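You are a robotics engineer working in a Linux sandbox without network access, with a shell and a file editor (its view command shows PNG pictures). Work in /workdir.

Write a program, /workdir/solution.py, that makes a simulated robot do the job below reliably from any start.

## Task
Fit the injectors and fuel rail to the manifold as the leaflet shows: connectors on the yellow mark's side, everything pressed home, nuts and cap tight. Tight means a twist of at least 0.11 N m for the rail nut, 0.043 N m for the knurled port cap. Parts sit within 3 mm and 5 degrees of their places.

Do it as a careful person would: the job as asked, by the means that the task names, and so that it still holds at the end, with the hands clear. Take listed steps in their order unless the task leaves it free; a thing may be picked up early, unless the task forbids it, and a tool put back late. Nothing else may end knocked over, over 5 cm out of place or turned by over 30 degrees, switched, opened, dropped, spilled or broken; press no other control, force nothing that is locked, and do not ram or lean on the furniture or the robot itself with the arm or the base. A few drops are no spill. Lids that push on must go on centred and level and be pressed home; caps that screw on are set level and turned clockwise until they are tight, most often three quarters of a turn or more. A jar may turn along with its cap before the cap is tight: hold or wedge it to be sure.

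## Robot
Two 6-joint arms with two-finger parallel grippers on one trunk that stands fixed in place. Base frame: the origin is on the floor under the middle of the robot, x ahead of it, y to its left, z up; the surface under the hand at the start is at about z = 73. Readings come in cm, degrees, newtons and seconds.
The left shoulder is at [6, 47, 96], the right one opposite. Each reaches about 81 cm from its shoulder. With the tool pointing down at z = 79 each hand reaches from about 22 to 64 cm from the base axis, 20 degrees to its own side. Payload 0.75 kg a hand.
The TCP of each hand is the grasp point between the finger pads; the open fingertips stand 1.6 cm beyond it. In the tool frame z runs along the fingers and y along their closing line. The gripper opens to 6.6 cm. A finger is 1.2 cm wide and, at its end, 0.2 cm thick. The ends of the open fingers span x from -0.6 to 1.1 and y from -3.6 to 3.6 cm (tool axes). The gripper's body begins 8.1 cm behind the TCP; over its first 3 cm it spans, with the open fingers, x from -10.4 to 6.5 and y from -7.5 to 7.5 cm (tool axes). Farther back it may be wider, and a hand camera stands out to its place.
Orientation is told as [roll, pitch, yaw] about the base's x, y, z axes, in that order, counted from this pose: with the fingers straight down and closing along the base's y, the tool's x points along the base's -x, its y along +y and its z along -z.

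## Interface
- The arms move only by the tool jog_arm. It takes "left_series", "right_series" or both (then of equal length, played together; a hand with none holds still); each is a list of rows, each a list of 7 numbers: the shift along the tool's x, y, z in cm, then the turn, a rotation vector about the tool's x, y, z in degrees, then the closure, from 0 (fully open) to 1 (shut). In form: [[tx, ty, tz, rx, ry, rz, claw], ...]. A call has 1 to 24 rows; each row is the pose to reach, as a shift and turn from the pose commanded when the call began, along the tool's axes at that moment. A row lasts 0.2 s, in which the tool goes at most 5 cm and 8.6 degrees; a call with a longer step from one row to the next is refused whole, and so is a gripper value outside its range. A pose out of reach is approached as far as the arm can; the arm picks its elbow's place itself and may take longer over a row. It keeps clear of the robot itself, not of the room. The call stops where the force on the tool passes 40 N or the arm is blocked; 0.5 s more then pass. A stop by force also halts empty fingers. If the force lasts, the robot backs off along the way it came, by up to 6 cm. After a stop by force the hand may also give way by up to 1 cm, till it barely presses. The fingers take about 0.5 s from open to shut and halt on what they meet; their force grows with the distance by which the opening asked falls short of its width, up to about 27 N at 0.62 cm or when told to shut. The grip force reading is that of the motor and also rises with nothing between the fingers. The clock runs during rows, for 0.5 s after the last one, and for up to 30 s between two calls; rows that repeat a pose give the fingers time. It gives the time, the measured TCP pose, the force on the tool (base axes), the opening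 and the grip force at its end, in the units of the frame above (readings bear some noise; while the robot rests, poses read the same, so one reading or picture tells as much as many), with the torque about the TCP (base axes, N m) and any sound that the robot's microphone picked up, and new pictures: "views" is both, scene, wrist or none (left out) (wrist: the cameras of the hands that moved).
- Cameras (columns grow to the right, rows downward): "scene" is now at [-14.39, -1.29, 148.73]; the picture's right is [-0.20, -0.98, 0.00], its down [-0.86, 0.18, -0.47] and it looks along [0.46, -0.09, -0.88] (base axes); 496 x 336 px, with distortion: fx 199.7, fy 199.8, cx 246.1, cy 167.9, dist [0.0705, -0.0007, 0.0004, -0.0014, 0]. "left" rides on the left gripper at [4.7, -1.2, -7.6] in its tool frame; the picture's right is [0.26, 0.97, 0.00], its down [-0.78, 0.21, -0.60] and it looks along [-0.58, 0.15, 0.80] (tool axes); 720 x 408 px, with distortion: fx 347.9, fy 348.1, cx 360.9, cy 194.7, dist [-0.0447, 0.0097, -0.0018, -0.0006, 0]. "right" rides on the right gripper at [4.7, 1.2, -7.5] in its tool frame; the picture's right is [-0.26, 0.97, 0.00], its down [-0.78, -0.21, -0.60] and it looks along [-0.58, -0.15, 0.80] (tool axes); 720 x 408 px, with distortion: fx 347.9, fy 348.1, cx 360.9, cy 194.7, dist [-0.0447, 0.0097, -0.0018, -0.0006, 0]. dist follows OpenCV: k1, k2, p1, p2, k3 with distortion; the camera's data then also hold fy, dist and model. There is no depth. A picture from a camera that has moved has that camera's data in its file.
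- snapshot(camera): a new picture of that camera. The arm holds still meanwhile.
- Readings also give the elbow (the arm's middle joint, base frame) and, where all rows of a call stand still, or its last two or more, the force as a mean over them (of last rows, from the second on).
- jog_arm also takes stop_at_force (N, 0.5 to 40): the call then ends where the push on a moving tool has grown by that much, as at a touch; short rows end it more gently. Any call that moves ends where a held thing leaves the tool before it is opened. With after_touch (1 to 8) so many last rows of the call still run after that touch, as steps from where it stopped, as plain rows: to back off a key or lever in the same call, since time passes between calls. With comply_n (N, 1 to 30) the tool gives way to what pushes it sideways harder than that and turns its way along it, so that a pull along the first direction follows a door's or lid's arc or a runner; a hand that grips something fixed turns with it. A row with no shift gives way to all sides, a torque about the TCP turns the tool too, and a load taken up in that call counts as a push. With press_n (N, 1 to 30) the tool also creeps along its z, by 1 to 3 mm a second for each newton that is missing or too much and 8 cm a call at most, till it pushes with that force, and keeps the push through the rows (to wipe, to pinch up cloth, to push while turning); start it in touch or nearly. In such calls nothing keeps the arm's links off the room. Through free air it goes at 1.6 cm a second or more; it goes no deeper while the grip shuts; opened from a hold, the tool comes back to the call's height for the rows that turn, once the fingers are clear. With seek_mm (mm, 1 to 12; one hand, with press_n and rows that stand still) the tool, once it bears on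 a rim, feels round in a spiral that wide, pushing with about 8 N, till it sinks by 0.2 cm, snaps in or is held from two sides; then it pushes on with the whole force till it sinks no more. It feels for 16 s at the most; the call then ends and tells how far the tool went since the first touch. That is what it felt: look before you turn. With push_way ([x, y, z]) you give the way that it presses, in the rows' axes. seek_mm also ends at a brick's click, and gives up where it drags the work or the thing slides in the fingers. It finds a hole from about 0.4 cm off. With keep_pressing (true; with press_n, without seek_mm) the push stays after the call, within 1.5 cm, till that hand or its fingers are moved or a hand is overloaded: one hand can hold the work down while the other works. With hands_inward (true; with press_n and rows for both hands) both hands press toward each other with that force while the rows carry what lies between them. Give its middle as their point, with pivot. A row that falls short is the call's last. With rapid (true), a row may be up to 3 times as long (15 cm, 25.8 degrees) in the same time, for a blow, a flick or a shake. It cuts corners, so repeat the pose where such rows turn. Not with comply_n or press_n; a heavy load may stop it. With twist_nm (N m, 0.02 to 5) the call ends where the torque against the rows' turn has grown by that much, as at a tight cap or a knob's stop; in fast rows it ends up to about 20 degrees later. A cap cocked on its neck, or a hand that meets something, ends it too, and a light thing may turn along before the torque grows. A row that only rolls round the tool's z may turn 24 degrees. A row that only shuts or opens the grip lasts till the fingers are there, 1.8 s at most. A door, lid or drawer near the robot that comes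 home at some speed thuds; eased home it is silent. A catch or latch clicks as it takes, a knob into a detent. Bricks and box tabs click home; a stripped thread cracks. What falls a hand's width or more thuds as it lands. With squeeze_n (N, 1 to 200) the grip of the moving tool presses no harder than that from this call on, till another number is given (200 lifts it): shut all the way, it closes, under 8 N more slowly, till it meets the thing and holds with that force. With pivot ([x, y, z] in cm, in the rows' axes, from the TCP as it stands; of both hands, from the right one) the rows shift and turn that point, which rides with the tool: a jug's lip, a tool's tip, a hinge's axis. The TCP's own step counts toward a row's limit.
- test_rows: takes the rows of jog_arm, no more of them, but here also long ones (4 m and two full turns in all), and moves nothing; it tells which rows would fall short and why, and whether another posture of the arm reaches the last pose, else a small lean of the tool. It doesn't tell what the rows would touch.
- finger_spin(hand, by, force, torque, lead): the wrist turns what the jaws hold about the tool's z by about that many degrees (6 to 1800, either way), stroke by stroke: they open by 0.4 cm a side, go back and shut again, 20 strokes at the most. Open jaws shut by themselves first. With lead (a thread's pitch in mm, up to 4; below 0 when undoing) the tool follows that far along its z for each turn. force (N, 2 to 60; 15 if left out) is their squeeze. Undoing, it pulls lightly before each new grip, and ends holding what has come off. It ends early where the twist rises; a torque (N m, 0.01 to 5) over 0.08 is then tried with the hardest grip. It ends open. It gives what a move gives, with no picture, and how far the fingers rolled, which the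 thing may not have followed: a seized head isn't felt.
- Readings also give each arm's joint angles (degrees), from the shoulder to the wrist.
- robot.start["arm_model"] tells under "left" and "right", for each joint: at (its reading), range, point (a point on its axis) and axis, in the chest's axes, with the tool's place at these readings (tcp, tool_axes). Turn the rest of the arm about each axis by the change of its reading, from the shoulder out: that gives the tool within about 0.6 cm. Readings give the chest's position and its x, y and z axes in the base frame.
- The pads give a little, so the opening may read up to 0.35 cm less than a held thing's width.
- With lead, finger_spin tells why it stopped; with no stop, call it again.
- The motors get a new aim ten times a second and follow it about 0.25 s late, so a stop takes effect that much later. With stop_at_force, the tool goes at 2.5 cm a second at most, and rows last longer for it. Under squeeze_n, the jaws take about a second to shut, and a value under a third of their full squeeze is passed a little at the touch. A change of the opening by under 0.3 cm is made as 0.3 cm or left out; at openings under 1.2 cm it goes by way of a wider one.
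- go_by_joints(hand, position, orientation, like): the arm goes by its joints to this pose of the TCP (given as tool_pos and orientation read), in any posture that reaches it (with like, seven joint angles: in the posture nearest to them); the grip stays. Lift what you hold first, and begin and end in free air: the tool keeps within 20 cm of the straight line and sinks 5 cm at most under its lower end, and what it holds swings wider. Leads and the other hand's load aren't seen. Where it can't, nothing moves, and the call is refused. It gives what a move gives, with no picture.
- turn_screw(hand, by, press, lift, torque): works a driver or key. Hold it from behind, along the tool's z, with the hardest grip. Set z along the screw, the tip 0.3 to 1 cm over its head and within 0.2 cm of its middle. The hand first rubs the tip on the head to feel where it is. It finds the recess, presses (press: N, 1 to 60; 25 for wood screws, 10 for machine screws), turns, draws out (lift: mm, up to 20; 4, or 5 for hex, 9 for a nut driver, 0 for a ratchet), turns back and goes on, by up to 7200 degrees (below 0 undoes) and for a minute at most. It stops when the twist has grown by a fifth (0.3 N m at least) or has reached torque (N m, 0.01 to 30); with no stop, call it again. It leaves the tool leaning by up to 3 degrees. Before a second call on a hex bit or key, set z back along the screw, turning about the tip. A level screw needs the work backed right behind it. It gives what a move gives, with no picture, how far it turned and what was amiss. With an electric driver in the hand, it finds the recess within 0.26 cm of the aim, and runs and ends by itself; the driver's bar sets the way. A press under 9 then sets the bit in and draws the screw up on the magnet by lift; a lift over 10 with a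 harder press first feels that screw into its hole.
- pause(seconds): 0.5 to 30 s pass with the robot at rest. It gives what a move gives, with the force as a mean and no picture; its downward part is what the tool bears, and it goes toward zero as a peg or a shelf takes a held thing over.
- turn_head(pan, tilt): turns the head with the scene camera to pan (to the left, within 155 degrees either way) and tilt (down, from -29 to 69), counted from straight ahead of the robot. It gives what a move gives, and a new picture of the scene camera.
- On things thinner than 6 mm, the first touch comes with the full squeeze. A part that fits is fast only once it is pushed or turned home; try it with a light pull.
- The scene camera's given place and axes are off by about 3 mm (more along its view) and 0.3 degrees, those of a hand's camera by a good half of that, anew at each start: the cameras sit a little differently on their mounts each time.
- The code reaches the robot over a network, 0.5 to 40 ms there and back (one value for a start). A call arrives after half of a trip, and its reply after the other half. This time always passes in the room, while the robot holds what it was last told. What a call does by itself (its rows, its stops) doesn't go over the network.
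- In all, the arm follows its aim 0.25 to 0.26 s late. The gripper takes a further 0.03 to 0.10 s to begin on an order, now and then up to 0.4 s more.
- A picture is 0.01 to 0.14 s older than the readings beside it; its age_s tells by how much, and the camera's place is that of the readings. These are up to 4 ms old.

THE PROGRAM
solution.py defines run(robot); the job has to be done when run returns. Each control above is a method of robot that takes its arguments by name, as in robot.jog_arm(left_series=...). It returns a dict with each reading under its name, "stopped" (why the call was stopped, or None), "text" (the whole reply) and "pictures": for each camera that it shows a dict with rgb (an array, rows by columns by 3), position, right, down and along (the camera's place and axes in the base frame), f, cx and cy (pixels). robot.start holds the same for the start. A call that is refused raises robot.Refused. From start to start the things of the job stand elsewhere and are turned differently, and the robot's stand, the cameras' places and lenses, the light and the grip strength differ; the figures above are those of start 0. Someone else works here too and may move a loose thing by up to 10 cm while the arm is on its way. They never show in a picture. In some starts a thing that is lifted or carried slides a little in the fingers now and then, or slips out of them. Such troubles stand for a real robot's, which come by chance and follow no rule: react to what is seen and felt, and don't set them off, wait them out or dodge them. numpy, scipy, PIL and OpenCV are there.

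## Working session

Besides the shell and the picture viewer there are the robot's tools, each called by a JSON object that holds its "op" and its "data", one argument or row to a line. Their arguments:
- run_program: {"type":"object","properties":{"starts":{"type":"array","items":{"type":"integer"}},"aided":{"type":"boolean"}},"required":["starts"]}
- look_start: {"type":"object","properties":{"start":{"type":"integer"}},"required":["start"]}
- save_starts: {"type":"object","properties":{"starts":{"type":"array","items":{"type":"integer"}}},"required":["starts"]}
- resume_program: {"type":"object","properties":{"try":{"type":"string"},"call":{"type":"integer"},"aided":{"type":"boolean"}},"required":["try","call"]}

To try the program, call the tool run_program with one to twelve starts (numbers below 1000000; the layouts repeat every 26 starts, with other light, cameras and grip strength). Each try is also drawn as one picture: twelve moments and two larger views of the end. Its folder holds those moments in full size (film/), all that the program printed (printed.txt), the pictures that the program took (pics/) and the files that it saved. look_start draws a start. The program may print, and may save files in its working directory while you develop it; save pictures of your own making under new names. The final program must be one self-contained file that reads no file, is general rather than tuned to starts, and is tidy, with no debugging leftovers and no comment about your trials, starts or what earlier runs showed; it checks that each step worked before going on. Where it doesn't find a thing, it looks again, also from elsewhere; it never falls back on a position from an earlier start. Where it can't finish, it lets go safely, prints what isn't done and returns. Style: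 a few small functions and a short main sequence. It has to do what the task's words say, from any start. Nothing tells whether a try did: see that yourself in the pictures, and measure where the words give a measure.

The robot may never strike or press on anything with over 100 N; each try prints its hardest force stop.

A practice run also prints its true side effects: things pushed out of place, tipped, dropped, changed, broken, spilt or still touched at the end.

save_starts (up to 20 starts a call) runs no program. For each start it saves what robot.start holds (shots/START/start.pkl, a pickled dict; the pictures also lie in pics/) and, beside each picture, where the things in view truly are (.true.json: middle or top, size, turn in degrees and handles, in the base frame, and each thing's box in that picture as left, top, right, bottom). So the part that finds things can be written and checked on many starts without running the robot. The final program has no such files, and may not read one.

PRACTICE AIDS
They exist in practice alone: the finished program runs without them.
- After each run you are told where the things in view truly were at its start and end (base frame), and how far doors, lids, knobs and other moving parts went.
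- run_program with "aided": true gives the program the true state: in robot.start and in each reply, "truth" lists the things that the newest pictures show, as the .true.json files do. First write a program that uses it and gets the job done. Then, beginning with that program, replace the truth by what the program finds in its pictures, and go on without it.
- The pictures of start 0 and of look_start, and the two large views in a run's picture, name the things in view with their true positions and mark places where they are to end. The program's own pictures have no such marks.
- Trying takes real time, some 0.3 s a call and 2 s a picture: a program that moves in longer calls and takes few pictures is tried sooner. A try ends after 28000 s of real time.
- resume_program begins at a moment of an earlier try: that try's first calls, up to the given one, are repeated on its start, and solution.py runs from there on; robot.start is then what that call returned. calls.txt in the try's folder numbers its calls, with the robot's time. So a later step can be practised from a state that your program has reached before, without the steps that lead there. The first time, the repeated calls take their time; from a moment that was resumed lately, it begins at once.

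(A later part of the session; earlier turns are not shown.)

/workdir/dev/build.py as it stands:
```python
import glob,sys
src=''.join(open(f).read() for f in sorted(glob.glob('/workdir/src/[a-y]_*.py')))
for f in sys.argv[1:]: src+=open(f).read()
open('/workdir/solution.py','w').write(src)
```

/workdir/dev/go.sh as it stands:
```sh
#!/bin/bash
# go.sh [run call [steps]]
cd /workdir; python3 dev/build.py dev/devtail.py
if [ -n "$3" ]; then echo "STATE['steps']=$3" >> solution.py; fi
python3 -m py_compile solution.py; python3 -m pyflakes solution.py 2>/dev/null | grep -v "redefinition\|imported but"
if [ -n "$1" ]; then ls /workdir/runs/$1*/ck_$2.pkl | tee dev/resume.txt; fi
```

```bash
cd /workdir && cat src/g_plan.py src/h_handle.py src/i_steps.py
```

```text
# ---------------------------------------------------------------- choosing arm and grip

SPINS = rz(np.arange(0, -360, -15))
SLACK = 1.0     # how much wider than a thing the fingers open


@dataclass
class Move:
    arm: Arm
    width: float
    source: np.ndarray      # the thing's pose now; a round thing may count as turned about its axis
    grip: np.ndarray
    target: np.ndarray
    is_last: bool = True


@lru_cache
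def grips_of(kind, hold):
    """Those grips of a hold in which the hand keeps clear of the thing itself."""
    points, radii = hand_balls(round(hold.width + SLACK, 1))
    return hold.grips[clearance([Thing(kind, EYE)], carry(hold.grips, points), radii, floor=-99) > -0.12]


def stopovers(thing, things, rests):
    """Free places where the thing could be put down on the table."""
    kind, n = thing.kind, 1500
    places = RANDOM.uniform((25, -45, 0), (58, 45, 0), (n, 3)) * RANDOM.choice([(1, 1, 1), (1, 0.3, 1)], n)
    poses = at(places) @ kind.strewn(n, rests)
    points = carry(poses, kind.shape.skin[0][:60])
    others = [t for t in things if t is not thing]
    free = clearance(others, points * (1, 1, 0) + (TABLE + 1.5) * UP, np.zeros(60), floor=-99) > 2.4
    may_roll = kind.is_round & (tilt_of(poses) > 10)
    return poses[free & (points[..., 0].min(1) > 24 + 8 * may_roll)][:60 if kind.is_round else 150]


def is_cramped(arms, thing, obstacle):
    """Whether this further obstacle would leave no good way to take the thing."""
    for arm, hold in product(arms, [*thing.kind.holds, *thing.kind.spare_holds]):
        poses = thing.pose @ SPINS[:, None] @ grips_of(thing.kind, hold)
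        poses = poses[arm.effort(poses, hold.width + SLACK, [thing]) < 4]
        points, radii = hand_balls(hold.width + SLACK)
        if len(poses) and clearance([obstacle], carry(poses, points), radii, floor=-99).max() > 1:
            return False
    return True


def plan(arms, thing, seat, stroke=0, by_table=False):
    """The next move that brings the thing to its seat, by way of the table if need be.

    From the seat, the hand is to have room for a clockwise stroke of so many degrees.
    """
    kind, holds = thing.kind, [*thing.kind.holds, *thing.kind.spare_holds]
    grips = np.concatenate([grips_of(kind, hold) for hold in holds])
    which = np.concatenate([np.full(len(grips_of(kind, hold)), k) for k, hold in enumerate(holds)])
    spins = SPINS if kind.is_round else EYE[None]

    def efforts(poses, count=0, extra=0.0):
        """For each row of poses, each arm and each grip: the least effort, and the pose that has it."""
        costs = np.stack([np.concatenate([
            arm.stroke_effort(poses[:, :, None] @ grips_of(kind, hold), hold.width + SLACK, [thing], count)
            for hold in holds], 2) for arm in arms], 2) + np.reshape(extra, (-1, 1, 1))
        costs += RANDOM.uniform(0, 0.3 * thing.setbacks, costs.shape)
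        return costs.min(1), costs.argmin(1)

    ways = spins if kind is RAIL else SPINS
    to_turn = np.sqrt(np.abs(yaw_of(ways))) / 10 * (kind is INJECTOR)
    here, there = (thing.pose @ spins)[None], (seat @ ways)[None]
    (take, take_as), (put, put_as) = efforts(here), efforts(there, stroke // 15, to_turn)
    pads = carry(grips, (PAD_X, 0, 1.2))
    fuss = (0.3 * np.abs(pads[:, 1]) + 0.05 * pads[:, 1] ** 2) * (kind is RAIL)
    askew = 1 + grips[:, 2, 2] + 5 * (1 - unit(carry(grips, arms[0].mount[:3, 3]) - pads)[:, 2])
    put = np.where(which < len(kind.holds), put + fuss + askew * (2 if stroke else 1), np.inf)
    if by_table or (take + put).min() > put.min() + 3:
        stops = stopovers(thing, arms[0].things, kind.rests[:kind.steady])[:, None] @ spins[::2]
        costs, costs_as = efforts(stops)
        costs, onward = costs + fuss, put[0]
        for _ in range(3):
            values = 3 + (costs + onward).min((1, 2))[:, None, None]
            onward = np.minimum(put[0], (costs + values).min(0, initial=np.inf))
        put, put_as, there = np.r_[put, costs + values], np.r_[put_as, costs_as], [*there, *stops]
        put[0] = np.inf if by_table else put[0]
    total = take + put
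    k, a, g = np.unravel_index(total.argmin(), total.shape)
    if np.isinf(total.min()):
        raise Trouble(f"there is no way to get hold of the {kind.name}")
    note("plan", kind.name, arms[a].side, "direct" if k == 0 else "relay", "cost", take[0, a, g], put[k, a, g], "pitch", 180 - tilt_of(grips[g]), "top", bool(grips[g][2, 0] > 0), "hold", which[g])
    source, target = here[0, take_as[0, a, g]], there[k][put_as[k, a, g]]
    return Move(arms[a], holds[which[g]].width, source, grips[g], target, k == 0)


def plan_aside(arm):
    """A pose on the table in which the held thing can be put down, at rest if the grip allows it."""
    hanging = turn(rotation_of(DOWN @ inv(arm.grip)))
    for rests in (arm.held.kind.rests[:1], arm.held.kind.rests[:2], [hanging]):
        spins = SPINS if arm.held.kind.is_round else EYE
        stops = (stopovers(arm.held, arm.things, rests)[:, None] @ spins).reshape(-1, 4, 4)
        costs = arm.effort(stops @ arm.grip, arm.opening + SLACK, [arm.held])
        if np.any(costs < 5):
            return stops[(costs + 0.02 * apart(stops[:, :3, 3], arm.held.middle)).argmin()]
    raise Trouble(f"there is no room to put down the {arm.held.kind.name}")


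def plan_stroke(bench, thing, angle):
    """A grip from which an upright thing can be turned by this angle or a good part of it, and that part."""
    hold = thing.kind.holds[0]
    grips = hold.grips[(hold.grips[:, 2, 2] < -0.65) & (np.abs(hold.grips[:, 1, 1]) > 0.99)]
    poses = at(thing.pose[:3, 3]) @ SPINS[::-1 if angle > 0 else 1, None] @ grips
    for count in range(min(8, int(abs(angle) / 15) + 1), 0, -1):
        costs = np.array([arm.stroke_effort(poses, hold.width + SLACK, [thing], count) + 0.1 * (arm is not bench.busy)
                          for arm in bench.arms]) + 0.5 * (1 + grips[:, 2, 2])
        if costs.min() < 0.5 + 3 / count:
            a, k, g = np.unravel_index(costs.argmin(), costs.shape)
            note("plan stroke", bench.arms[a].side, costs.min(), 180 - tilt_of(grips[g]), count)
            move = Move(bench.arms[a], hold.width, thing.pose, inv(thing.pose) @ poses[k, g], thing.pose)
            return move, np.clip(angle, -15 * count, 15 * count)
    raise Trouble(f"no hand has room to turn the {thing.kind.name}")


# ---------------------------------------------------------------- taking, carrying and setting down

def close_on(arm, thing, T, width, within=0.1):
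    """Come down to a tool pose and shut the fingers on a thing that is about this wide."""
    if apart(arm.pose[:2, 3], T[:2, 3]) > 2.5 * within:
        arm.settle(lifted(0.6, T), 0.3)
    arm.settle(T, within)
    arm.fingers(0, thing.kind.squeeze)
    if not -0.7 < arm.width - width < 0.65:
        note("width", arm.width, width)
        raise Trouble(f"the fingers missed the {thing.kind.name}")


def pick_up(bench, thing, move):
    """Take a loose thing, aiming by close pictures, and lift it."""
    arm = bench.use(move.arm)
    thing.pose, views = move.source, []
    arm.travel(thing.pose @ move.grip @ at(0, 0, -5), move.width + SLACK)
    for near in (at(0, 0, -1.5), EYE):
        views.append(arm.snap())
        T, match = fit_edges(views, thing.shape, thing.pose, (1, 0.15), blockers=bench.others(thing))
        score = colour_scores(views, thing.shape, T[None], exact=True)[0]
        note("hover", match, score, T[:3, 3] - thing.pose[:3, 3], rotation_of(T @ inv(thing.pose)))
        if match < 0.4 or score < 0.2:
            raise Trouble(f"the {thing.kind.name} is no longer where it was")
        thing.pose = T
        arm.slide(lifted(0.6, thing.pose @ move.grip @ near))
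    close_on(arm, thing, thing.pose @ move.grip, move.width)
    off = inv(move.grip) @ inv(thing.pose) @ arm.pose
    note("shut", arm.width, arm.reply[arm.side + "_grip_force"], off[:3, 3], rotation_of(off))
    arm.held, arm.grip = thing, move.grip @ at(off[:3, 3] * (1, 0, 1)) @ ry(rotation_of(off)[1])
    arm.slide(lifted(3, arm.pose))
    sense_grip(arm, arm.snap())


def sense_grip(arm, view):
    """Correct how the thing sits in the fingers, where it may have slid."""
    thing, shape = arm.held, arm.held.shape
    frame = at(carry(arm.grip, (PAD_X, 0, 1.3))) @ rz(yaw_of(arm.grip @ rz(90)) - 90)
    view.pose = inv(frame) @ arm.grip @ arm.mount
    rock = 3 if thing.kind in (INJECTOR, REGULATOR) else 1
    slip = np.array((rock, 10, 1 if thing.kind.is_round else 6, 0.35, 0.06, 0.35))
    slid = twist(RANDOM.normal(size=(5, 300, 6)) * np.linspace(0, 1.6, 300)[:, None] * slip) @ inv(frame)
    starts = [inv(frame), search([view], shape, slid[0], slip / 2, -99)[0]]
    starts += [poses[edge_scores(view, shape, poses).argmax()] for poses in slid]

    def refined(T):
        T, match = fit_edges([view], shape, T, (rock, 3, 2, 0.12, 0.05, 0.12), np.zeros(3), reaches=(7, 4, 3))
        change = np.r_[rotation_of(T @ frame), (T @ frame)[:3, 3]]
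        return T, match + 0.4 * colour_scores([view], shape, T[None], True)[0] - 0.06 * np.linalg.norm(change / slip)

    T, score = max(map(refined, starts), key=score_of)
    note("in hand" if np.abs(rotation_of(T @ frame)).max() < 6 and apart((T @ frame)[:3, 3], 0) < 0.3 else "SLID", score, (T @ frame)[:3, 3], rotation_of(T @ frame))
    arm.grip = inv(frame @ T) @ arm.grip
    thing.pose, view.pose = arm.pose @ inv(arm.grip), arm.pose @ arm.mount
    note("   in hand", round(tilt_of(thing.pose)), tell(thing))


def sense_shift(bench, view, kind, place):
    """How far what bears this kind of thing is seen from where the arm's readings put it, about this place."""
    base = bench.all(RAIL if kind in (REGULATOR, CAP) else MANIFOLD)[0]
    T, match = fit_edges([view], base.shape, base.pose, (0.3, 0.15), place, bench.others(base))
    shift = T @ inv(base.pose)
    note("manifold", match, carry(shift, place) - place, rotation_of(shift))
    return shift if match > 0.35 else EYE


def let_go(arm):
    if arm.is_shut:
        arm.held = None
        arm.fingers(arm.opening + SLACK + 0.1)
        arm.slide(lifted(3, arm.pose))


def lay(arm, target):
    """Put the held thing down on the table, and let it come to rest between the fingers."""
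    arm.travel(lifted(3, target @ arm.grip))
    sense_grip(arm, arm.snap())
    arm.settle(lifted(0.6, target @ arm.grip), 0.2)
    arm.nudge(-0.4 * UP, -0.7 * UP)
    arm.held.pose, arm.held = target, None
    for wider in (0.6, 0, 1.8):
        arm.fingers(min(arm.opening + wider, WIDE))
    arm.slide(lifted(3, arm.pose))


def free_hand(arm):
    if arm.held and not arm.held.fitted:
        lay(arm, plan_aside(arm))
    let_go(arm)


def fetch(bench, kind, seat, **wishes):
    """Get a loose thing of this kind into a hand that can bring it to the seat."""
    for _ in range(5):
        bench.work = bench.seek(kind, seat[:3, 3])
        move = plan(bench.arms, bench.work, seat, **wishes)
        pick_up(bench, bench.work, move)
        if move.is_last:
            return move
        lay(move.arm, move.target)
    raise Trouble(f"the {kind.name} could not be got into a useful grip")


def hover(bench, move, entry, heights, aside=(0, 0, 0)):
    """Bring the held thing over its seat, which it meets at the height entry; gives the seat as it is seen."""
    arm, thing = move.arm, move.arm.held
    for height in heights:
        view = arm.snap()
        sense_grip(arm, view)
        T = (move.target @ arm.grip)[None]
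        if arm.margin(T) < -3 or arm.room(T, skip=[thing]) < -0.55:
            raise Trouble(f"the {thing.kind.name} has slid too far in the fingers")
        target = sense_shift(bench, view, thing.kind, move.target[:3, 3] + entry * UP) @ move.target
        arm.settle(lifted(entry + height, at(aside) @ target @ arm.grip), 0.2 if height > 0.6 else 0.07)
    return target


def insert(bench, step, seat):
    """Fetch a part and lower it into its seat."""
    move = fetch(bench, step.kind, seat)
    arm, thing, peck, drift = move.arm, move.arm.held, min(step.entry - step.depth, 0.75), np.zeros(3)
    arm.travel(lifted(step.entry + 3, move.target @ arm.grip))
    for attempt in range(6):
        target = hover(bench, move, step.entry, (1.0, 0.3)[attempt > 0:], -drift)
        arm.nudge(*np.outer(np.linspace(0, 1.2 * peck + 0.3, 7)[1:], -UP))
        sense_grip(arm, arm.snap())
        left = thing.middle - carry(target, thing.shape.middle)
        note("lowered", left, arm.force)
        if left[2] < step.entry + 0.3 - peck and np.hypot(*left[:2]) < 0.25 + 0.3 * peck:
            thing.fitted = True
            if left[2] > step.depth + 0.25:
                arm.slide(lifted(step.depth - left[2], arm.pose), 0.5)
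            return
        drift = np.clip(drift + 0.4 * left * (1, 1, 0), -0.15, 0.15)
        arm.slide(lifted(step.entry + 0.6 - left[2], arm.pose))
    raise Trouble(f"the {step.kind.name} does not go into its seat")


def start_thread(bench, step, seat):
    """Fetch a part, set it on its thread and turn it till it holds against a light pull."""
    move = fetch(bench, step.kind, seat, stroke=60)
    arm, thing = move.arm, move.arm.held
    arm.travel(lifted(step.entry + 3, move.target @ arm.grip))
    for attempt in range(5):
        target = hover(bench, move, step.entry, (1.2, 0.5)[attempt > 0:])
        arm.nudge(*np.outer(np.linspace(0.2, 1.6, 8), -UP))
        arm.swing(target[:3, 3], -60, -0.2)
        height = arm.pose[2, 3]
        note("set down", (thing.pose - target)[:3, 3], arm.force)
        arm.slide(lifted(0.7, arm.pose), 0.3)
        note("pulled", arm.pose[2, 3] - height, arm.force, peek(arm, thing))
        if arm.pose[2, 3] < height + 0.3:
            thing.fitted = True
            arm.slide(lifted(height - arm.pose[2, 3], arm.pose))
            let_go(arm)
            thing.pose = lifted(step.depth, seat)
            return
        arm.slide(lifted(1, arm.pose))
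        arm.swing(target[:3, 3], 60)
    raise Trouble(f"the {step.kind.name} does not catch its thread")


# ---------------------------------------------------------------- pressing and turning what is on its seat

PRESSING = np.array([ry(-lean) @ DOWN @ rz(roll) @ at(-PAD_X - 0.45 * np.cos(np.radians(roll)), 0, -TIP_Z)
                     for lean in (8, 16, 24, 32, 40) for roll in (0, 180)])
FIRM = 27       # newtons, for a push fit


def reach_over(bench, thing, move):
    """Bring the open hand over a thing on its seat; gives the thing's pose as it is seen."""
    arm = bench.use(move.arm)
    arm.travel(lifted(3, thing.pose @ move.grip), move.width + SLACK)
    return sense_shift(bench, arm.snap(), thing.kind, thing.middle) @ thing.pose


def press_top(bench, thing, point, opening):
    """Press on a point on top of a thing with the corners of the fingertips, and feel that it is down."""
    poses = at(point) @ SPINS[:, None] @ PRESSING
    costs = np.array([arm.effort(poses, opening, [thing]) + 0.3 * (arm is not bench.busy)
                      + 0.003 * np.abs(arm.joints(poses) - arm.q).max(-1) for arm in bench.arms])
    if np.isinf(costs.min()):
        raise Trouble(f"no hand has room to press on the {thing.kind.name}")
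    a, k, g = np.unravel_index(costs.argmin(), costs.shape)
    arm, T = bench.use(bench.arms[a]), poses[k, g]
    arm.travel(lifted(2.5, T), opening + 2)
    T = sense_shift(bench, arm.snap(), thing.kind, point) @ T
    arm.fingers(opening)
    arm.settle(lifted(0.8, T))
    arm.nudge(-0.2 * UP, -0.4 * UP)
    height = arm.push(carry(arm.pose @ inv(T), point), FIRM, 0.6) - T[2, 3]
    note("pressed", height, "tilt", 180 - tilt_of(T))
    arm.slide(lifted(2.5, T))
    if not -0.45 < height < 0.3:
        raise Trouble(f"the {thing.kind.name} is not down on its seat")


def press_seal(bench, seal, seat):
    let_go(bench.busy)
    seal.pose = seat
    press_top(bench, seal, carry(seat, (0, 0, 1.08)), 1.1)


def press_rail(bench, rail, seat):
    if bench.busy.held:
        bench.busy.push(carry(bench.busy.pose, (PAD_X, 0, 1)), FIRM - 4, 0.6)
    let_go(bench.busy)
    rail.pose = seat
    for y in sorted((-11, 11), key=lambda y: -y * bench.busy.sign):
        press_top(bench, rail, carry(seat, (0, y, RAIL_TOP)), 0.6)


def regrip(bench, thing, pose, angle=0):
    """Take a new hold of a thing that stands loose on its seat; tells how much of the angle that hold can turn."""
    let_go(bench.busy)
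    thing.pose = lifted(0.1, pose)
    move, part = plan_stroke(bench, thing, angle)
    seen = reach_over(bench, thing, move)
    close_on(move.arm, thing, seen @ move.grip, move.width)
    move.arm.held, move.arm.grip, thing.pose = thing, inv(seen) @ move.arm.pose, seen
    return part


def snap_in(bench, thing, seat):
    """Push a part down till it is heard to snap home."""
    if not bench.busy.held:
        regrip(bench, thing, seat)
    for extra in (0, 2, 4):
        bench.busy.push(thing.pose[:3, 3], FIRM + extra, 0.7)
        if any("snap" in sound for sound in bench.sounds):
            return
    raise Trouble(f"the {thing.kind.name} does not snap home")


def press_injector(bench, injector, seat):
    """Turn the injector till its connector faces the yellow mark's side, then push it home."""
    angle, agreed = yaw_of(inv(injector.pose) @ seat), 0
    for _ in range(14):
        part = regrip(bench, injector, seat @ rz(-angle), angle) if abs(angle) > 10 or not bench.busy.held else angle
        arm, start = bench.busy, bench.busy.pose
        if abs(part) > 1:
            arm.swing(injector.pose[:3, 3], part)
            angle -= yaw_of(arm.pose @ inv(start))
        view = arm.snap()
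        home = sense_shift(bench, view, INJECTOR, seat[:3, 3]) @ seat
        home = lifted(np.clip((injector.pose - home)[2, 3], 0.1, 0.6), home)
        T, match = max((fit_edges([view], injector.shape, home @ rz(aside - angle), (0.5, 0.5, 4, 0.06, 0.06, 0.1),
                                  carry(home, 4 * UP)) for aside in (-7, 0, 7)), key=score_of)
        error = yaw_of(inv(T) @ home @ rz(-angle))
        angle += 0.6 * error
        note("to turn", angle, "error", error, match, tell(injector))
        agreed = agreed + 1 if abs(error) < 3 else 0
        if abs(angle) < 1.2 and agreed > 1:
            return snap_in(bench, injector, seat)
    raise Trouble("the injector does not turn to the yellow mark's side")


def screw_down(bench, thing, seat, pitch, torque):
    """Turn a part clockwise, stroke by stroke, till it has withstood this torque three times running."""
    move, angle = plan_stroke(bench, thing, -120)
    arm, way, resisted = move.arm, (thing.pose - seat)[2, 3], 0
    home = lifted(-way, reach_over(bench, thing, move))
    while resisted < (3 if way < 0.1 else 8):
        if way < -5 * pitch:
            raise Trouble(f"the {thing.kind.name} does not get tight")
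        T = lifted(max(way, 0), home @ move.grip)
        close_on(arm, thing, T, move.width, 0.2)
        start = arm.pose
        log = [feel(arm, start, home)]  # dbg
        arm.swing(home[:3, 3], angle, twist_nm=0.03 + torque / 3)
        log += [feel(arm, start, home)]  # dbg
        resisted = resisted + 1 if arm.reply["stopped"] else 0
        if resisted and yaw_of(arm.pose @ inv(start)) > angle + 15:
            arm.swing(home[:3, 3], -20, twist_nm=torque)
            log += [feel(arm, start, home)]  # dbg
        way += pitch * yaw_of(arm.pose @ inv(start)) / 360
        arm.fingers(move.width + SLACK)
        note("stroke", way, *log, peek(arm, thing) if resisted or way < 0.1 else "")
        arm.swing(home[:3, 3], -yaw_of(arm.pose @ inv(T)), 0.6)
    if way > 0.2:
        raise Trouble(f"the {thing.kind.name} binds before it is down")


# ---------------------------------------------------------------- the steps of the leaflet

@dataclass
class Step:
    kind: Kind
    seats: np.ndarray       # in the manifold's frame
    entry: float            # the height over the seat at which the part meets it
    depth: float            # the height to which it goes without force
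    place: Callable
    fasten: Callable = None


RAIL_SEAT = at(0, 0, [8.8])
STEPS = (
    Step(SEAL, lifted(3.77, PORTS), 0.56, 0.46, insert, press_seal),
    Step(INJECTOR, lifted(3.1, PORTS), 1.75, 0.45, insert, press_injector),
    Step(SPACER, lifted(POST_TOP, STUDS), STUD_TOP - POST_TOP, 0.3, insert),
    Step(RAIL, RAIL_SEAT, 1.65, 0.4, insert, press_rail),
    Step(NUT, RAIL_SEAT @ lifted(RAIL_TOP, STUDS), 1.15, 0.66, start_thread,
         partial(screw_down, pitch=0.125, torque=0.13)),
    Step(REGULATOR, RAIL_SEAT @ at(0, -RAIL_END, RAIL_TOP), 1.3, 0.5, insert, snap_in),
    Step(CAP, RAIL_SEAT @ at(0, RAIL_END, 3.7), 1.0, 0.3, start_thread, partial(screw_down, pitch=0.1, torque=0.05)),
)


def check_seat(bench, step, thing, seat):
    """Look whether a part that was last near its seat is on it."""
    kind, doubt = step.kind, np.array((1, 1, 4, 0.04, 0.04, 0.1))
    views = bench.look(carry(seat, kind.shape.bounds[1] * UP), 15 + 0.5 * kind.size, thing)
    for view in views:
        view.pose = inv(sense_shift(bench, view, kind, seat[:3, 3])) @ view.pose
    poses = lifted(RANDOM.uniform(0, step.depth + 0.2, 400), seat) @ rz(RANDOM.uniform(0, 360, 400) * (kind is INJECTOR))
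    T, score = search(views, kind.shape, poses, doubt)
    T, match = fit_edges(views, kind.shape, T, doubt, blockers=bench.others(thing), reaches=(5, 3))
    thing.fitted = score * match > 0.15 and apart(T[:2, 3], seat[:2, 3]) < 0.3
    thing.pose = T if thing.fitted else thing.pose
    note("check seat", kind.name, thing.fitted, score, match, (T - seat)[:3, 3], rotation_of(inv(seat) @ T), tell(thing))


def recover(bench, step, seat):
    """After trouble: empty the hand, and find out what became of the part."""
    free_hand(bench.busy)
    if bench.work:
        bench.work.setbacks += 1
        if apart(bench.work.pose[:2, 3], seat[:2, 3]) < 2:
            check_seat(bench, step, bench.work, seat)


def fit(bench, step, seat):
    """Put a part on its seat, unless it is there already, and fasten it."""
    if not (bench.work and bench.work.fitted):
        bench.sounds.clear()
        step.place(bench, step, seat)
    if step.fasten:
        step.fasten(bench, bench.work, seat)
    let_go(bench.busy)
    bench.work.pose = seat
    note("DONE", step.kind.name, peek(bench.busy, bench.work))


def clear_the_way(bench, step, seat):
    """Move those parts for a late step that the fitted rail would put out of reach."""
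    rail = Thing(RAIL, bench.manifold.pose @ RAIL_SEAT[0], True)
    for thing in bench.all(step.kind):
        if thing is bench.work or is_cramped(bench.arms, thing, rail):
            bench.work = thing
            thing = bench.work = bench.seek(step.kind, thing.middle)
        if is_cramped(bench.arms, thing, rail):
            move = plan(bench.arms, thing, seat, by_table=True)
            pick_up(bench, thing, move)
            lay(move.arm, move.target)


def persist(bench, action, step, seat):
    """Carry out an action, picking up again after trouble; tells whether it worked."""
    bench.work = None
    for attempt in range(7):
        try:
            if attempt:
                recover(bench, step, seat)
            action(bench, step, seat)
            return True
        except (Trouble, bench.robot.Refused) as trouble:
            print(f"Trouble: {trouble}")
            note("TROUBLE", trouble)
    return False


def assemble(bench):
    bench.survey()
    for step in STEPS[4:]:
        persist(bench, clear_the_way, step, bench.manifold.pose @ step.seats[0])
    for step in STEPS:
        for seat in sorted(bench.manifold.pose @ step.seats, key=lambda T: abs(T[1, 3])):
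            if not persist(bench, fit, step, seat):
                return
            yield step.kind.name


def run(robot):
    bench, undone = Bench(robot), [step.kind.name for step in STEPS for _ in step.seats]
    try:
        for name in assemble(bench):
            undone.remove(name)
        free_hand(bench.busy)
        bench.busy.park()
    except (Trouble, robot.Refused) as trouble:
        print(f"Trouble: {trouble}")
    print("Not fitted: " + ", ".join(undone) if undone else "All parts are fitted.")
```

```bash
cd /workdir && cat src/c_vision.py; cat dev/t26.py; cat dev/n.sh
```

```text
# ---------------------------------------------------------------- pictures

# Each colour as ranges of log(red / green), log(blue / green) and log brightness against the table.
COLOURS = {
    "table": ((-0.9, -0.1), (0.1, 0.6), (-0.95, 0.4)),
    "light": ((-0.1, 0.15), (-0.2, 0.08), (-0.25, 2)),
    "white": ((-0.1, 0.15), (-0.2, 0.08), (-0.1, 2)),
    "grey": ((-0.11, 0.2), (-0.2, 0.1), (-1.2, 2)),
    "dark": ((-0.6, 0.25), (-0.2, 0.5), (-4, -0.6)),
    "glossy": ((-0.11, 0.2), (-0.2, 0.12), (-4, 0.5)),
    "red": ((0.45, 3), (-0.15, 0.4), (-4, 1)),
    "orange": ((0.45, 2), (-1.2, -0.12), (-2.5, 1)),
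    "brass": ((-0.1, 0.4), (-2, -0.2), (-2, 2)),
    "wood": ((0.05, 0.35), (-0.6, -0.15), (-1, 1)),
    "yellow": ((-0.05, 0.35), (-3, -0.35), (-0.6, 2)),
    "green": ((-2, -0.2), (-0.8, -0.05), (-2.5, 1)),
    "blue": ((-3, -0.4), (0.4, 2), (-1.6, 0.2)),
}
TABLE_TINT = np.array([0.82, 1.0, 1.21])


class View:
    """A picture with its camera's pose, and a mask of what the robot's own fingers leave free."""

    def __init__(self, picture):
        self.rgb = picture["rgb"]
        self.focus, self.centre = np.array([picture["f"], picture["fy"]]), np.array([picture["cx"], picture["cy"]])
        self.dist = np.array(picture["dist"], float)
        self.pose = at(picture["position"])
        axes = np.transpose([picture["right"], picture["down"], picture["along"]])
        self.pose[:3, :3] = Rotation.from_matrix(axes).as_matrix()
        self.free = np.ones(self.rgb.shape[:2], np.uint8)

    @property
    def eye(self):
        return self.pose[:3, 3]

    @property
    @lru_cache(6)
    def smooth(self):
        return cv2.GaussianBlur(np.float32(255 * np.linspace(0, 1, 256) ** 0.8)[self.rgb], (0, 0), 0.8)

    @property
    @lru_cache(3)
    def edge_maps(self):
        """For each of eight directions, a blurred map of the edges across it."""
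        gx, gy = cv2.Sobel(self.smooth, -1, 1, 0) / 8, cv2.Sobel(self.smooth, -1, 0, 1) / 8
        xx, xy, yy = (np.einsum("ijk,ijk->ij", a, b) for a, b in ((gx, gx), (gx, gy), (gy, gy)))
        slopes = [np.sqrt(np.abs(c * c * xx + 2 * c * s * xy + s * s * yy))
                  for c, s in np.float32(rz(np.arange(8) * 22.5)[:, :2, 0])]
        edges = np.maximum(slopes - 1.5 * np.roll(slopes, 4, 0), 0)
        maps = [cv2.GaussianBlur(edge / (edge + 4) * self.free, (0, 0), 2.5) for edge in edges]
        return np.array([near - cv2.blur(near, (31, 31)) for near in maps])

    @cached_property
    def colours(self):
        """For each pixel, one bit for each colour that it has."""
        rgb = cv2.GaussianBlur(self.rgb.astype(np.float32), (0, 0), 0.7) + 4
        r, g, b = rgb.transpose(2, 0, 1)
        table = (b > 1.25 * r) & (g > 1.05 * r) & (b > 1.05 * g) & (b > 70) & (self.free > 0)
        tint = np.median(rgb[table], 0) if table.sum() > 3000 else 140 * TABLE_TINT
        r, g, b = np.log(rgb * np.float32(TABLE_TINT / tint)).transpose(2, 0, 1)
        hues = np.dstack([r - g, b - g, g])
        return sum(np.uint16(cv2.inRange(hues, *zip(*ranges)) & 1) << k for k, ranges in enumerate(COLOURS.values()))

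    def shows(self, colour):
        return np.uint8(self.colours >> list(COLOURS).index(colour) & 1)

    def project(self, points):
        p = (points - self.eye) @ self.pose[:3, :3]
        x, y = np.moveaxis(np.clip(p[..., :2] / np.maximum(p[..., 2:], 0.2), -2, 2), -1, 0)
        k1, k2, p1, p2, _ = self.dist
        r = x * x + y * y
        k = 1 + k1 * r + k2 * r * r + 2 * (p1 * y + p2 * x)
        return np.stack([x * k + p2 * r, y * k + p1 * r], -1) * self.focus + self.centre

    def on_level(self, pixels, z):
        """Where the rays through the pixels reach this height."""
        flat = cv2.undistortPoints(((pixels - self.centre) / self.focus).reshape(-1, 1, 2), np.eye(3), self.dist)
        rays = np.c_[flat[:, 0], np.ones(len(flat))] @ self.pose[:3, :3].T
        return self.eye + rays * (z - self.eye[2]) / np.minimum(rays[:, 2:], -1e-3)

    def cells(self, pixels):
        """Row and column of each pixel, and whether it is free to see."""
        size = np.array(self.free.shape[::-1])
        u, v = np.moveaxis(np.clip(pixels + 0.5, 0, size - 1).astype(int), -1, 0)
        return v, u, (self.free[v, u] > 0) & ((pixels > 2) & (pixels < size - 3)).all(-1)

    def sees(self, points):
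        return self.cells(self.project(points))[2]

    def without(self, hulls, T):
        """The mask of free pixels, less the outlines of these convex bodies at this pose."""
        free = self.free.copy()
        for corners in hulls:
            outline = cv2.convexHull(self.project(carry(T, corners)).round().astype(np.int32))
            cv2.fillPoly(free, [outline], 0)
            cv2.polylines(free, [outline], True, 0, 5)
        return free

    def outline(self, shape, T, blockers=(), anywhere=False):
        """The shape's visible edge points, their pixels and the edges' normals in the picture."""
        points, ways = shape.edges(carry(inv(T), self.eye))
        points, ways = carry(T, points), ways @ T[:3, :3].T
        pixels = self.project(points)
        tangents = self.project(points + 0.01 * ways) - pixels
        length = np.linalg.norm(tangents, axis=1) * apart(points, self.eye) * 100 / self.focus[0]
        seen = (self.cells(pixels)[2] | anywhere) & (length > 0.1 + np.arange(len(points)) * 0.5 % 0.81)
        seen[seen] = ~hidden(points[seen], self.eye, blockers)
        return points[seen], pixels[seen], unit(tangents[seen])[:, ::-1] * (1, -1)

    def steps(self, pixels, normals, reach):
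        """Offsets and strengths of the colour steps met along each normal."""
        offsets = np.arange(-reach - 1, reach + 1.1, 0.5)
        profile, image = 0, self.smooth
        for aside in (-1.2, 0, 1.2):
            start = pixels + aside * normals[:, ::-1] * (1, -1)
            line = (start[:, None] + normals[:, None] * offsets[:, None]).astype(np.float32)
            profile = profile + cv2.remap(image, line, None, cv2.INTER_LINEAR, borderMode=cv2.BORDER_REPLICATE)
        slope = np.linalg.norm(profile[:, 2:] - profile[:, :-2], axis=2) / 5.2
        before, here, after = slope[:, :-2], slope[:, 1:-1], slope[:, 2:]
        peak = (here >= before) & (here > after) & (here > 2)
        nudge = 0.25 * (before - after) / np.minimum(before - 2 * here + after, -1e-6)
        return offsets[2:-2] + np.where(peak, nudge, 0), np.where(peak, here / (here + 6), 0)

    def flow(self, points, pivot):
        """How far the points move in the picture for each unit of a twist about the pivot."""
        moved = carry(twist(0.01 * np.eye(6), pivot), points)
        return np.moveaxis(self.project(moved) - self.project(points), 0, -1) * 100


def hidden(points, eye, things, grow=-0.03):
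    result = np.zeros(len(points), bool)
    for thing in things:
        back = inv(thing.pose)
        result |= thing.shape.hides(carry(back, points), carry(back, eye), grow)
    return result


def fit_edges(views, shape, T, doubt, pivot=None, blockers=(), reaches=(8, 4, 3)):
    """Move the shape's edges onto those in the pictures; gives the pose and the share that matches.

    doubt tells how far the pose may be off, in degrees and cm: one figure each, or three.
    """
    pivot = carry(T, shape.middle) if pivot is None else pivot
    prior, x = np.diag(np.repeat(doubt, 6 // len(doubt)) ** -2.0), np.zeros(6)
    for reach in reaches:
        found = []
        for view in views:
            points, pixels, normals = view.outline(shape, twist(x, pivot) @ T, blockers)
            if len(points) > 5:
                flow = np.einsum("ni,nij->nj", normals, view.flow(points, pivot + x[3:]))
                found.append((*view.steps(pixels, normals, reach), flow))
        if not found:
            return T, 0.0
        offsets, strengths, flow = map(np.concatenate, zip(*found))
        dx = np.zeros(6)
        for blur in np.geomspace(reach / 2, max(reach / 5, 0.7), 6):
            weights = strengths * np.exp(-0.5 * ((offsets - (flow @ dx)[:, None]) / blur) ** 2)
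            total = weights.sum(1)
            match = total / (total + 0.15)
            pull = flow.T * match / (4 * blur ** 2)
            dx = np.linalg.solve(pull @ flow + prior, pull @ ((weights * offsets).sum(1) / (total + 1e-9)) - prior @ x)
        x += dx
    return twist(x, pivot) @ T, match.sum() / max(len(match), 40)


def edge_scores(view, shape, poses):
    """How well the shape's edges match the picture at each of many poses near the first."""
    points, _, normals = view.outline(shape, poses[0], anywhere=True)
    pick = RANDOM.permutation(len(points))[:400]
    bins = np.round(np.arctan2(normals[pick, 1], normals[pick, 0]) * 8 / np.pi).astype(int) % 8
    v, u, seen = view.cells(view.project(carry(poses @ inv(poses[0]), points[pick])))
    return (view.edge_maps[bins, v, u] * seen).sum(1) / (len(pick) + 20)


def colour_scores(views, shape, poses, exact=False):
    """How well the shape's colours fill its outline, and end there, at each pose: from -1 to 1.

    Only an exact score takes account of how the shape hides itself.
    """
    points, normals, colours = (a[:1200 if exact else 240] for a in shape.skin)
    total = count = 0
    for view in views:
        eyes = carry(inv(poses), view.eye)[:, None]
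        facing = (unit(eyes - points) * normals).sum(-1)
        rim = (np.abs(facing) < 0.2) & (colours > 0)
        weights = np.where(rim, 0.6, np.maximum(facing, 0))
        halo = max(1.5 * shape.step, 2.5 * apart(eyes[0, 0], points[0]) / view.focus[0])
        probes = points + halo * rim[..., None] * normals
        if exact:
            weights = weights * ~shape.hides(probes + rim[..., None] * (probes - eyes), eyes)
        v, u, seen = view.cells(view.project(carry(poses, probes)))
        bits = view.colours[v, u]
        match = (bits >> colours & 1) - ((bits & 1) == (colours > 0))
        total += (weights * seen * match * np.where(rim, -1, 1)).sum(1)
        count += (weights * np.maximum(seen, 0.1 if exact else 0.5)).sum(1)
    return total / count


def search(views, shape, poses, doubt, floor=TABLE):
    """Start from many poses and breed the one whose colours match best, above the floor."""
    for scale in (1, 0.7, 0.5, 0.3, 0.2, 0.1):
        sunk = np.maximum(floor - 0.1 - carry(poses, shape.corners)[..., 2].min(1), 0)
        scores = colour_scores(views, shape, poses) - 0.5 * sunk
        best = poses[np.argsort(-scores)[:15]]
        parents = np.repeat(best, 15, 0)
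        x = RANDOM.normal(size=(len(parents), 6)) * np.repeat(doubt, 6 // len(doubt)) * scale
        poses = np.concatenate([best, twist(x, carry(parents, shape.middle)) @ parents])
    return best[0], scores.max()
exec(open('/workdir/dev/lib.py').read())
import os
def setup(d):
    o,views,things=loadrun(d);fn=f'runs/{d}/found.pkl';K={k.name:k for k in LOOSE}
    things+=[Thing(K[n],T) for n,T in pickle.load(open(fn,'rb'))]
    return things,fakearms(o,things)
def load_ck(path):
    st=pickle.load(open(path,'rb'))
    KINDS={k.name:k for k in LOOSE+(MANIFOLD,LEAFLET,base_plate().kind)}
    things=[]
    for d in st['things']:
        t=Thing(KINDS[d['kind']],d['pose']);t.__dict__.update(d,kind=t.kind);things.append(t)
    arms=[]
    for d in st['arms']:
        a=Arm.__new__(Arm);a.__dict__.update(d);a.things=things;a.held=d['held'] and things[d['held']];arms.append(a)
    return things,arms
if __name__=='__main__':
  only=[a for a in sys.argv[1:] if a.isalpha()]
  for d in [a for a in sys.argv[1:] if not a.isalpha()]:
    things,arms=load_ck(d) if d.endswith('pkl') else setup(d);M=things[1].pose;print('==',d,M[:2,3])
    out=[];note=lambda *a:out.append(f'{a[2][0]}{a[3][0]} {a[5]:.1f}+{a[6]:.1f} p{a[8]:.0f}{"T" if a[10] else "u"}{a[12] or ""}' if a[0]=='plan' else '' if a[0]=='find' else f'S{a[1][0]}{a[2]:.1f} p{a[3]:.0f} n{a[4]}')
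    for step in STEPS[4:]:
        for t in things:
            if t.kind is step.kind and is_cramped(arms,t,Thing(RAIL,M@RAIL_SEAT[0])):
                try: t.pose=plan(arms,t,M@step.seats[0],by_table=True).target
                except Trouble: out.append('FAIL')
                print('early',t.kind.name,out);out.clear()
    for step in STEPS:
        k=step.kind;t0=time.time()
        for g in sorted(M@step.seats,key=lambda T:abs(T[1,3])):
            mine=[t for t in things if t.kind is k and not t.fitted]
            if not mine: out.append('MISSING');continue
            t=min(mine,key=lambda t:apart(t.middle,g[:3,3]))
            if not only or k.name in only:
              for n in range(4):
                try: m=plan(arms,t,g,stroke=60*(k in(NUT,CAP)));Q,done=m.target,m.is_last
                except Trouble as e: out.append(f'FAIL{t.middle.round()}{t.pose[:3,2].round(1)}');break
                t.pose=Q
                if done: break
              if k is INJECTOR: out.append(f'y{yaw_of(t.pose):.0f}')
            t.pose=g;t.fitted=True
            if k in (NUT,CAP,INJECTOR) and (not only or k.name in only):
                try: plan_stroke(type('B',(),dict(arms=arms,busy=None)),t,-120)
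                except Trouble: out.append('NOSTROKE')
            out.append('|')
        if not only or k.name in only: print(f'{k.name:9}',' '.join(out),round(time.time()-t0,1))
        out.clear()
#!/bin/bash
# n.sh run from to [pattern]
awk -v a=$2 -v b=$3 '{c=substr($1,2)+0; if(c>=a&&c<=b) print}' /workdir/runs/$1/notes.txt | grep -v "] settle\|] manifold" | grep -E "${4:-.}" | cut -c1-210
```

```bash
cd /workdir && dev/go.sh && ls runs/029_start8/ck_* runs/029_start4/ck_* runs/029_start5/ck_* | head -60 | tr '\n' ' '; df -h /workdir | tail -1; du -sh runs
```

```text
runs/029_start4/ck_104.pkl runs/029_start4/ck_110.pkl runs/029_start4/ck_160.pkl runs/029_start4/ck_202.pkl runs/029_start4/ck_247.pkl runs/029_start4/ck_316.pkl runs/029_start4/ck_396.pkl runs/029_start4/ck_469.pkl runs/029_start4/ck_535.pkl runs/029_start4/ck_549.pkl runs/029_start4/ck_553.pkl runs/029_start4/ck_608.pkl runs/029_start4/ck_622.pkl runs/029_start4/ck_667.pkl runs/029_start4/ck_692.pkl runs/029_start4/ck_756.pkl runs/029_start4/ck_761.pkl runs/029_start4/ck_765.pkl runs/029_start5/ck_1103.pkl runs/029_start5/ck_157.pkl runs/029_start5/ck_184.pkl runs/029_start5/ck_208.pkl runs/029_start5/ck_267.pkl runs/029_start5/ck_290.pkl runs/029_start5/ck_577.pkl runs/029_start5/ck_724.pkl runs/029_start5/ck_752.pkl runs/029_start5/ck_82.pkl runs/029_start5/ck_97.pkl runs/029_start5/ck_978.pkl runs/029_start5/ck_99.pkl runs/029_start8/ck_101.pkl runs/029_start8/ck_144.pkl runs/029_start8/ck_218.pkl runs/029_start8/ck_267.pkl runs/029_start8/ck_335.pkl runs/029_start8/ck_387.pkl runs/029_start8/ck_457.pkl runs/029_start8/ck_505.pkl runs/029_start8/ck_510.pkl runs/029_start8/ck_514.pkl runs/029_start8/ck_518.pkl runs/029_start8/ck_522.pkl runs/029_start8/ck_526.pkl runs/029_start8/ck_530.pkl /dev/vda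        252G  2.8G   79G   4% /
1.2G	runs
```

```bash
cd /workdir && (timeout 500 python3 dev/t26.py runs/029_start8/ck_101.pkl runs/029_start4/ck_104.pkl > /tmp/a.txt 2>&1 &) ; timeout 500 python3 dev/t26.py runs/029_start5/ck_82.pkl $(ls runs/029_start1/ck_* | sort -t_ -k3 -n | head -1) 2>&1 | cut -c1-260; sleep 5; cut -c1-260 /tmp/a.txt
```

```text
== runs/029_start5/ck_82.pkl [57.06  0.28]
early regulator ['lr 9.5+3.2 p60T']
seal      ld 0.0+2.5 p38T | ld 0.0+1.6 p30T | lr 0.5+4.3 p38u rd 0.0+1.3 p22T | ld 0.0+1.3 p22T | 2.5
injector  lr 0.0+4.4 p93u3 rd 0.6+0.8 p38T y-15 Sr0.6 p38 n5 | lr 0.0+4.8 p98u1 ld 0.4+1.4 p38T y-105 Sl0.6 p38 n5 | lr 0.0+3.8 p93u3 rd 0.4+0.4 p38T y0 Sr0.6 p30 n8 | ld 0.6+1.2 p38T y-75 Sl0.4 p30 n8 | 36.3
spacer    rr 0.7+3.3 p53u rd 0.0+0.3 p30T | rr 0.0+3.3 p30u ld 0.0+0.3 p30T | 4.4
rail      rd 0.0+6.5 p38u1 | 0.1
nut       rd 0.5+5.5 p30u Sr0.7 p38 n5 | rr 0.3+8.6 p22u ld 0.1+5.3 p30u Sl0.8 p38 n5 | 1.5
regulator rd 0.1+0.1 p22T | 0.1
cap       rr 0.3+3.6 p53u ld 0.0+0.6 p22T Sl0.2 p22 n8 | 1.3
== runs/029_start1/ck_105.pkl [46.21 -0.11]
early regulator ['lr 10.9+4.2 p135u']
seal      ld 0.0+1.2 p22T | ld 0.0+1.5 p30T | ld 0.0+1.2 p22T | lr 0.4+5.3 p53u rd 0.8+1.2 p15T | 3.9
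injector  lr 13.1+6.1 p53T2 ld 0.6+1.5 p45T y-75 Sl0.3 p15 n8 | ld 0.3+2.5 p60T y-105 Sr0.3 p15 n8 | ld 0.9+1.0 p38T y-45 Sl0.1 p0 n8 | lr 0.6+4.8 p120u2 rd 0.4+1.0 p53T y0 Sr0.1 p0 n8 | 39.4
spacer    rd 0.0+0.9 p38T | rd 0.0+0.1 p22T | 0.2
rail      lr 0.0+3.4 p22u4 ld 0.0+0.2 p22T4 | 3.6
nut       rr 0.0+4.1 p22u ld 0.1+0.8 p22T Sl0.3 p15 n8 | rd 2.1+0.6 p22T Sr0.3 p22 n8 | 2.1
regulator ld 0.0+1.2 p53T | 0.1
cap       rr 0.0+3.3 p30T ld 0.0+0.3 p22T Sl0.1 p0 n8 | 2.2
```

```bash
sleep 20; cut -c1-260 /tmp/a.txt
```

```text
== runs/029_start8/ck_101.pkl [ 42.22 -24.9 ]
early regulator ['lr 9.0+4.0 p90u']
seal      ld 0.0+2.1 p38T | lr 0.2+4.2 p30u rd 0.0+1.2 p22T | rd 0.2+1.2 p22T | lr 0.0+4.3 p15u rd 0.0+1.2 p22T | 5.4
injector  rd 2.4+2.2 p60T y-75 Sr0.1 p0 n8 | rr 0.9+5.5 p112T1 rd 0.7+1.7 p53T y-30 Sr0.1 p0 n8 | rr 1.3+5.3 p68T rd 0.3+1.7 p60T y-15 Sr0.1 p0 n8 | FAIL[64. -7. 74.][ 0.2  1.  -0. ] y-9 Sr0.1 p0 n8 | 51.9
spacer    rd 0.0+0.1 p22T | rd 0.0+0.1 p22T | 0.4
rail      rd 0.0+0.2 p15T4 | 0.3
nut       rd 0.3+0.4 p22T Sr0.3 p8 n8 | rd 0.5+0.4 p22T Sr0.3 p8 n8 | 0.4
regulator rd 0.3+0.2 p30T | 0.1
cap       rd 1.3+1.9 p53T Sr0.1 p0 n8 | 0.3
== runs/029_start4/ck_104.pkl [42.19 -4.67]
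early regulator ['lr 1.7+5.4 p82u']
early cap ['rr 10.1+3.1 p15u']
seal      lr 1.2+4.2 p38u ld 0.0+1.2 p22T | ld 0.0+1.2 p22T | ld 0.0+1.7 p30T | lr 0.0+4.3 p8T rd 0.1+1.2 p22T | 8.3
injector  lr 2.3+4.7 p90u2 ld 0.8+0.8 p38T y16 Sr0.2 p22 n8 | ld 2.4+1.7 p53T y-44 Sl0.1 p0 n8 | ld 0.8+1.7 p45T y-119 Sr0.1 p0 n8 | ld 2.0+2.7 p53T y-134 Sr0.1 p0 n8 | 39.9
spacer    rd 0.0+0.2 p30T | rd 0.0+0.1 p22T | 0.2
rail      ld 0.4+0.3 p22T4 | 0.2
nut       rr 0.1+4.0 p22u ld 0.2+0.7 p22T Sl0.3 p22 n8 | rd 0.4+0.4 p22T Sr0.3 p8 n8 | 1.9
regulator ld 0.0+2.1 p60T | 0.1
cap       ld 0.0+0.3 p22T Sl0.1 p0 n8 | 0.2
```

```bash
cd /workdir && timeout 500 python3 dev/t26.py runs/029_start8/ck_510.pkl injector | cut -c1-250; cat dev/t59.py; cat dev/lib.py
```

```text
== runs/029_start8/ck_510.pkl [ 42.22 -24.9 ]
early regulator ['lr 9.0+4.3 p90u']
injector  rr 11.8+7.4 p105u2 ld 0.4+2.3 p53T y-120 Sr0.1 p0 n8 | MISSING MISSING MISSING 9.4
exec(open('/workdir/dev/show.py').read().split("if __name")[0])
things,arms=load_ck('runs/029_start8/ck_510.pkl')
for t in things[1:]: print(t.kind.name,t.middle,t.fitted,end='; ')
th=[t for t in things if t.kind is INJECTOR and not t.fitted][0];print('\n',th.pose)
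for arm in arms:
  for k,hold in enumerate([*INJECTOR.holds,*INJECTOR.spare_holds]):
    P=th.pose@grips_of(INJECTOR,hold);P=P[P[:,2,2]<-0.3]
    m=np.min([arm.margin(P),arm.margin(lifted(3,P)),arm.margin(P@at(0,0,-5))],0);r=arm.room(P,hold.width+SLACK,[th],0.4)
    ok=np.argsort(-np.minimum(m/10,r*3))[:3]
    print(arm.side,k,len(P),[(round(180-tilt_of(P[i])),round(m[i]),round(r[i],2)) for i in ok])
v=kept('029_start8',range(505,511))
cv2.imwrite('v/o.jpg',np.hstack([x.rgb for x in v[-2:]])[...,::-1])
import glob,pickle,json,sys,time
sys.path.insert(0,'/workdir/v');from mont import mont
for _f in sorted(glob.glob('/workdir/src/[a-z]_*.py')): exec(compile(open(_f).read(),_f,'exec'))
np.set_printoptions(precision=2,suppress=True,linewidth=170)
def draw(view,items,scale=2):
    im=cv2.resize(view.rgb,None,fx=scale,fy=scale,interpolation=cv2.INTER_CUBIC)
    for shape,T in items:
        _,uv,n=view.outline(shape,T)
        for p,q in zip(uv,n):
            t=q[::-1]*[1,-1]*0.5
            cv2.line(im,tuple((((p-t)+.5)*scale*16-8).astype(int)),tuple((((p+t)+.5)*scale*16-8).astype(int)),(255,0,255) ,1,cv2.LINE_AA,4)
    return im
def crop(v,P,cm=4,size=240,items=()):
    P=np.array(P,float);u=v.project(P[None])[0];half=cm*v.focus[0]/apart(P,v.eye);scale=size/2/half
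    M=np.array([[scale,0,size/2-scale*u[0]],[0,scale,size/2-scale*u[1]]])
    im=cv2.warpAffine(v.rgb,M,(size,size),flags=cv2.INTER_CUBIC)
    for shape,T in items:
        _,uv,n=v.outline(shape,T)
        for p in uv:
            cv2.circle(im,tuple((16*(M@np.r_[p,1])).astype(int)),8,(255,0,255),-1,cv2.LINE_AA,4)
    return im
def oldviews():
    out=[]
    for d in pickle.load(open('/workdir/dev/views3.pkl','rb')):
        if d['width']<6.4: continue
        v=View.__new__(View);v.rgb=d['rgb'];v.free=d['free'];v.pose=d['T'];v.dist=d['dist'];K=d['K'];v.focus=np.array([K[0,0],K[1,1]]);v.centre=K[:2,2].copy();v.run=d['run'];v.i=d['i'];out.append(v)
    return out
def note(*a): print(*[round(float(x),2) if isinstance(x,(float,np.floating)) else x for x in a])
def unpack(ds):
    out=[]
    for d in ds:
        v=View.__new__(View);v.__dict__.update(d);out.append(v)
    return out
NAMES={'tested injector':'injector','orange injector seal':'seal','rail spacer':'spacer','rail nut':'nut','red fuel rail':'rail','pressure regulator':'regulator','drilled board':'board','knurled port cap':'cap','leaflet':'leaflet'}
def truth(s):
    out=[]
    for f in glob.glob(f'/workdir/shots/{s%26}/pics/*.true.json'):
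        j=json.load(open(f))
        for t in (j if isinstance(j,list) else j['things']):
            if not any(o[0]==NAMES[t['name']] and apart(o[1],t['centre'])<0.1 for o in out): out.append((NAMES[t['name']],np.array(t['centre']),t.get('tilt',0)))
    return out
def bbc(t):
    c=carry(t.pose,t.shape.corners);return (c.min(0)+c.max(0))/2
def loadrun(d):
    o=pickle.load(open(f'/workdir/runs/{d}/out.pkl','rb'))
    K={k.name:k for k in LOOSE+(MANIFOLD,LEAFLET)}
    things=[base_plate()]+[Thing(K[n],T,True) for n,T in o['things'][1:]]
    return o,unpack(o['left']['views'])+unpack(o['right']['views']),things
def fakearms(o,things):
    arms=[]
    for side in('left','right'):
        A=Arm.__new__(Arm);A.side=side;A.sign=1 if side=='left' else -1;A.shoulder=np.array([6,47*A.sign,96.]);A.things=things
        A.errors=o[side]['errors'];A.mount=o[side]['mount'];A.held=None;A.opening=WIDE;arms.append(A)
    return arms
```

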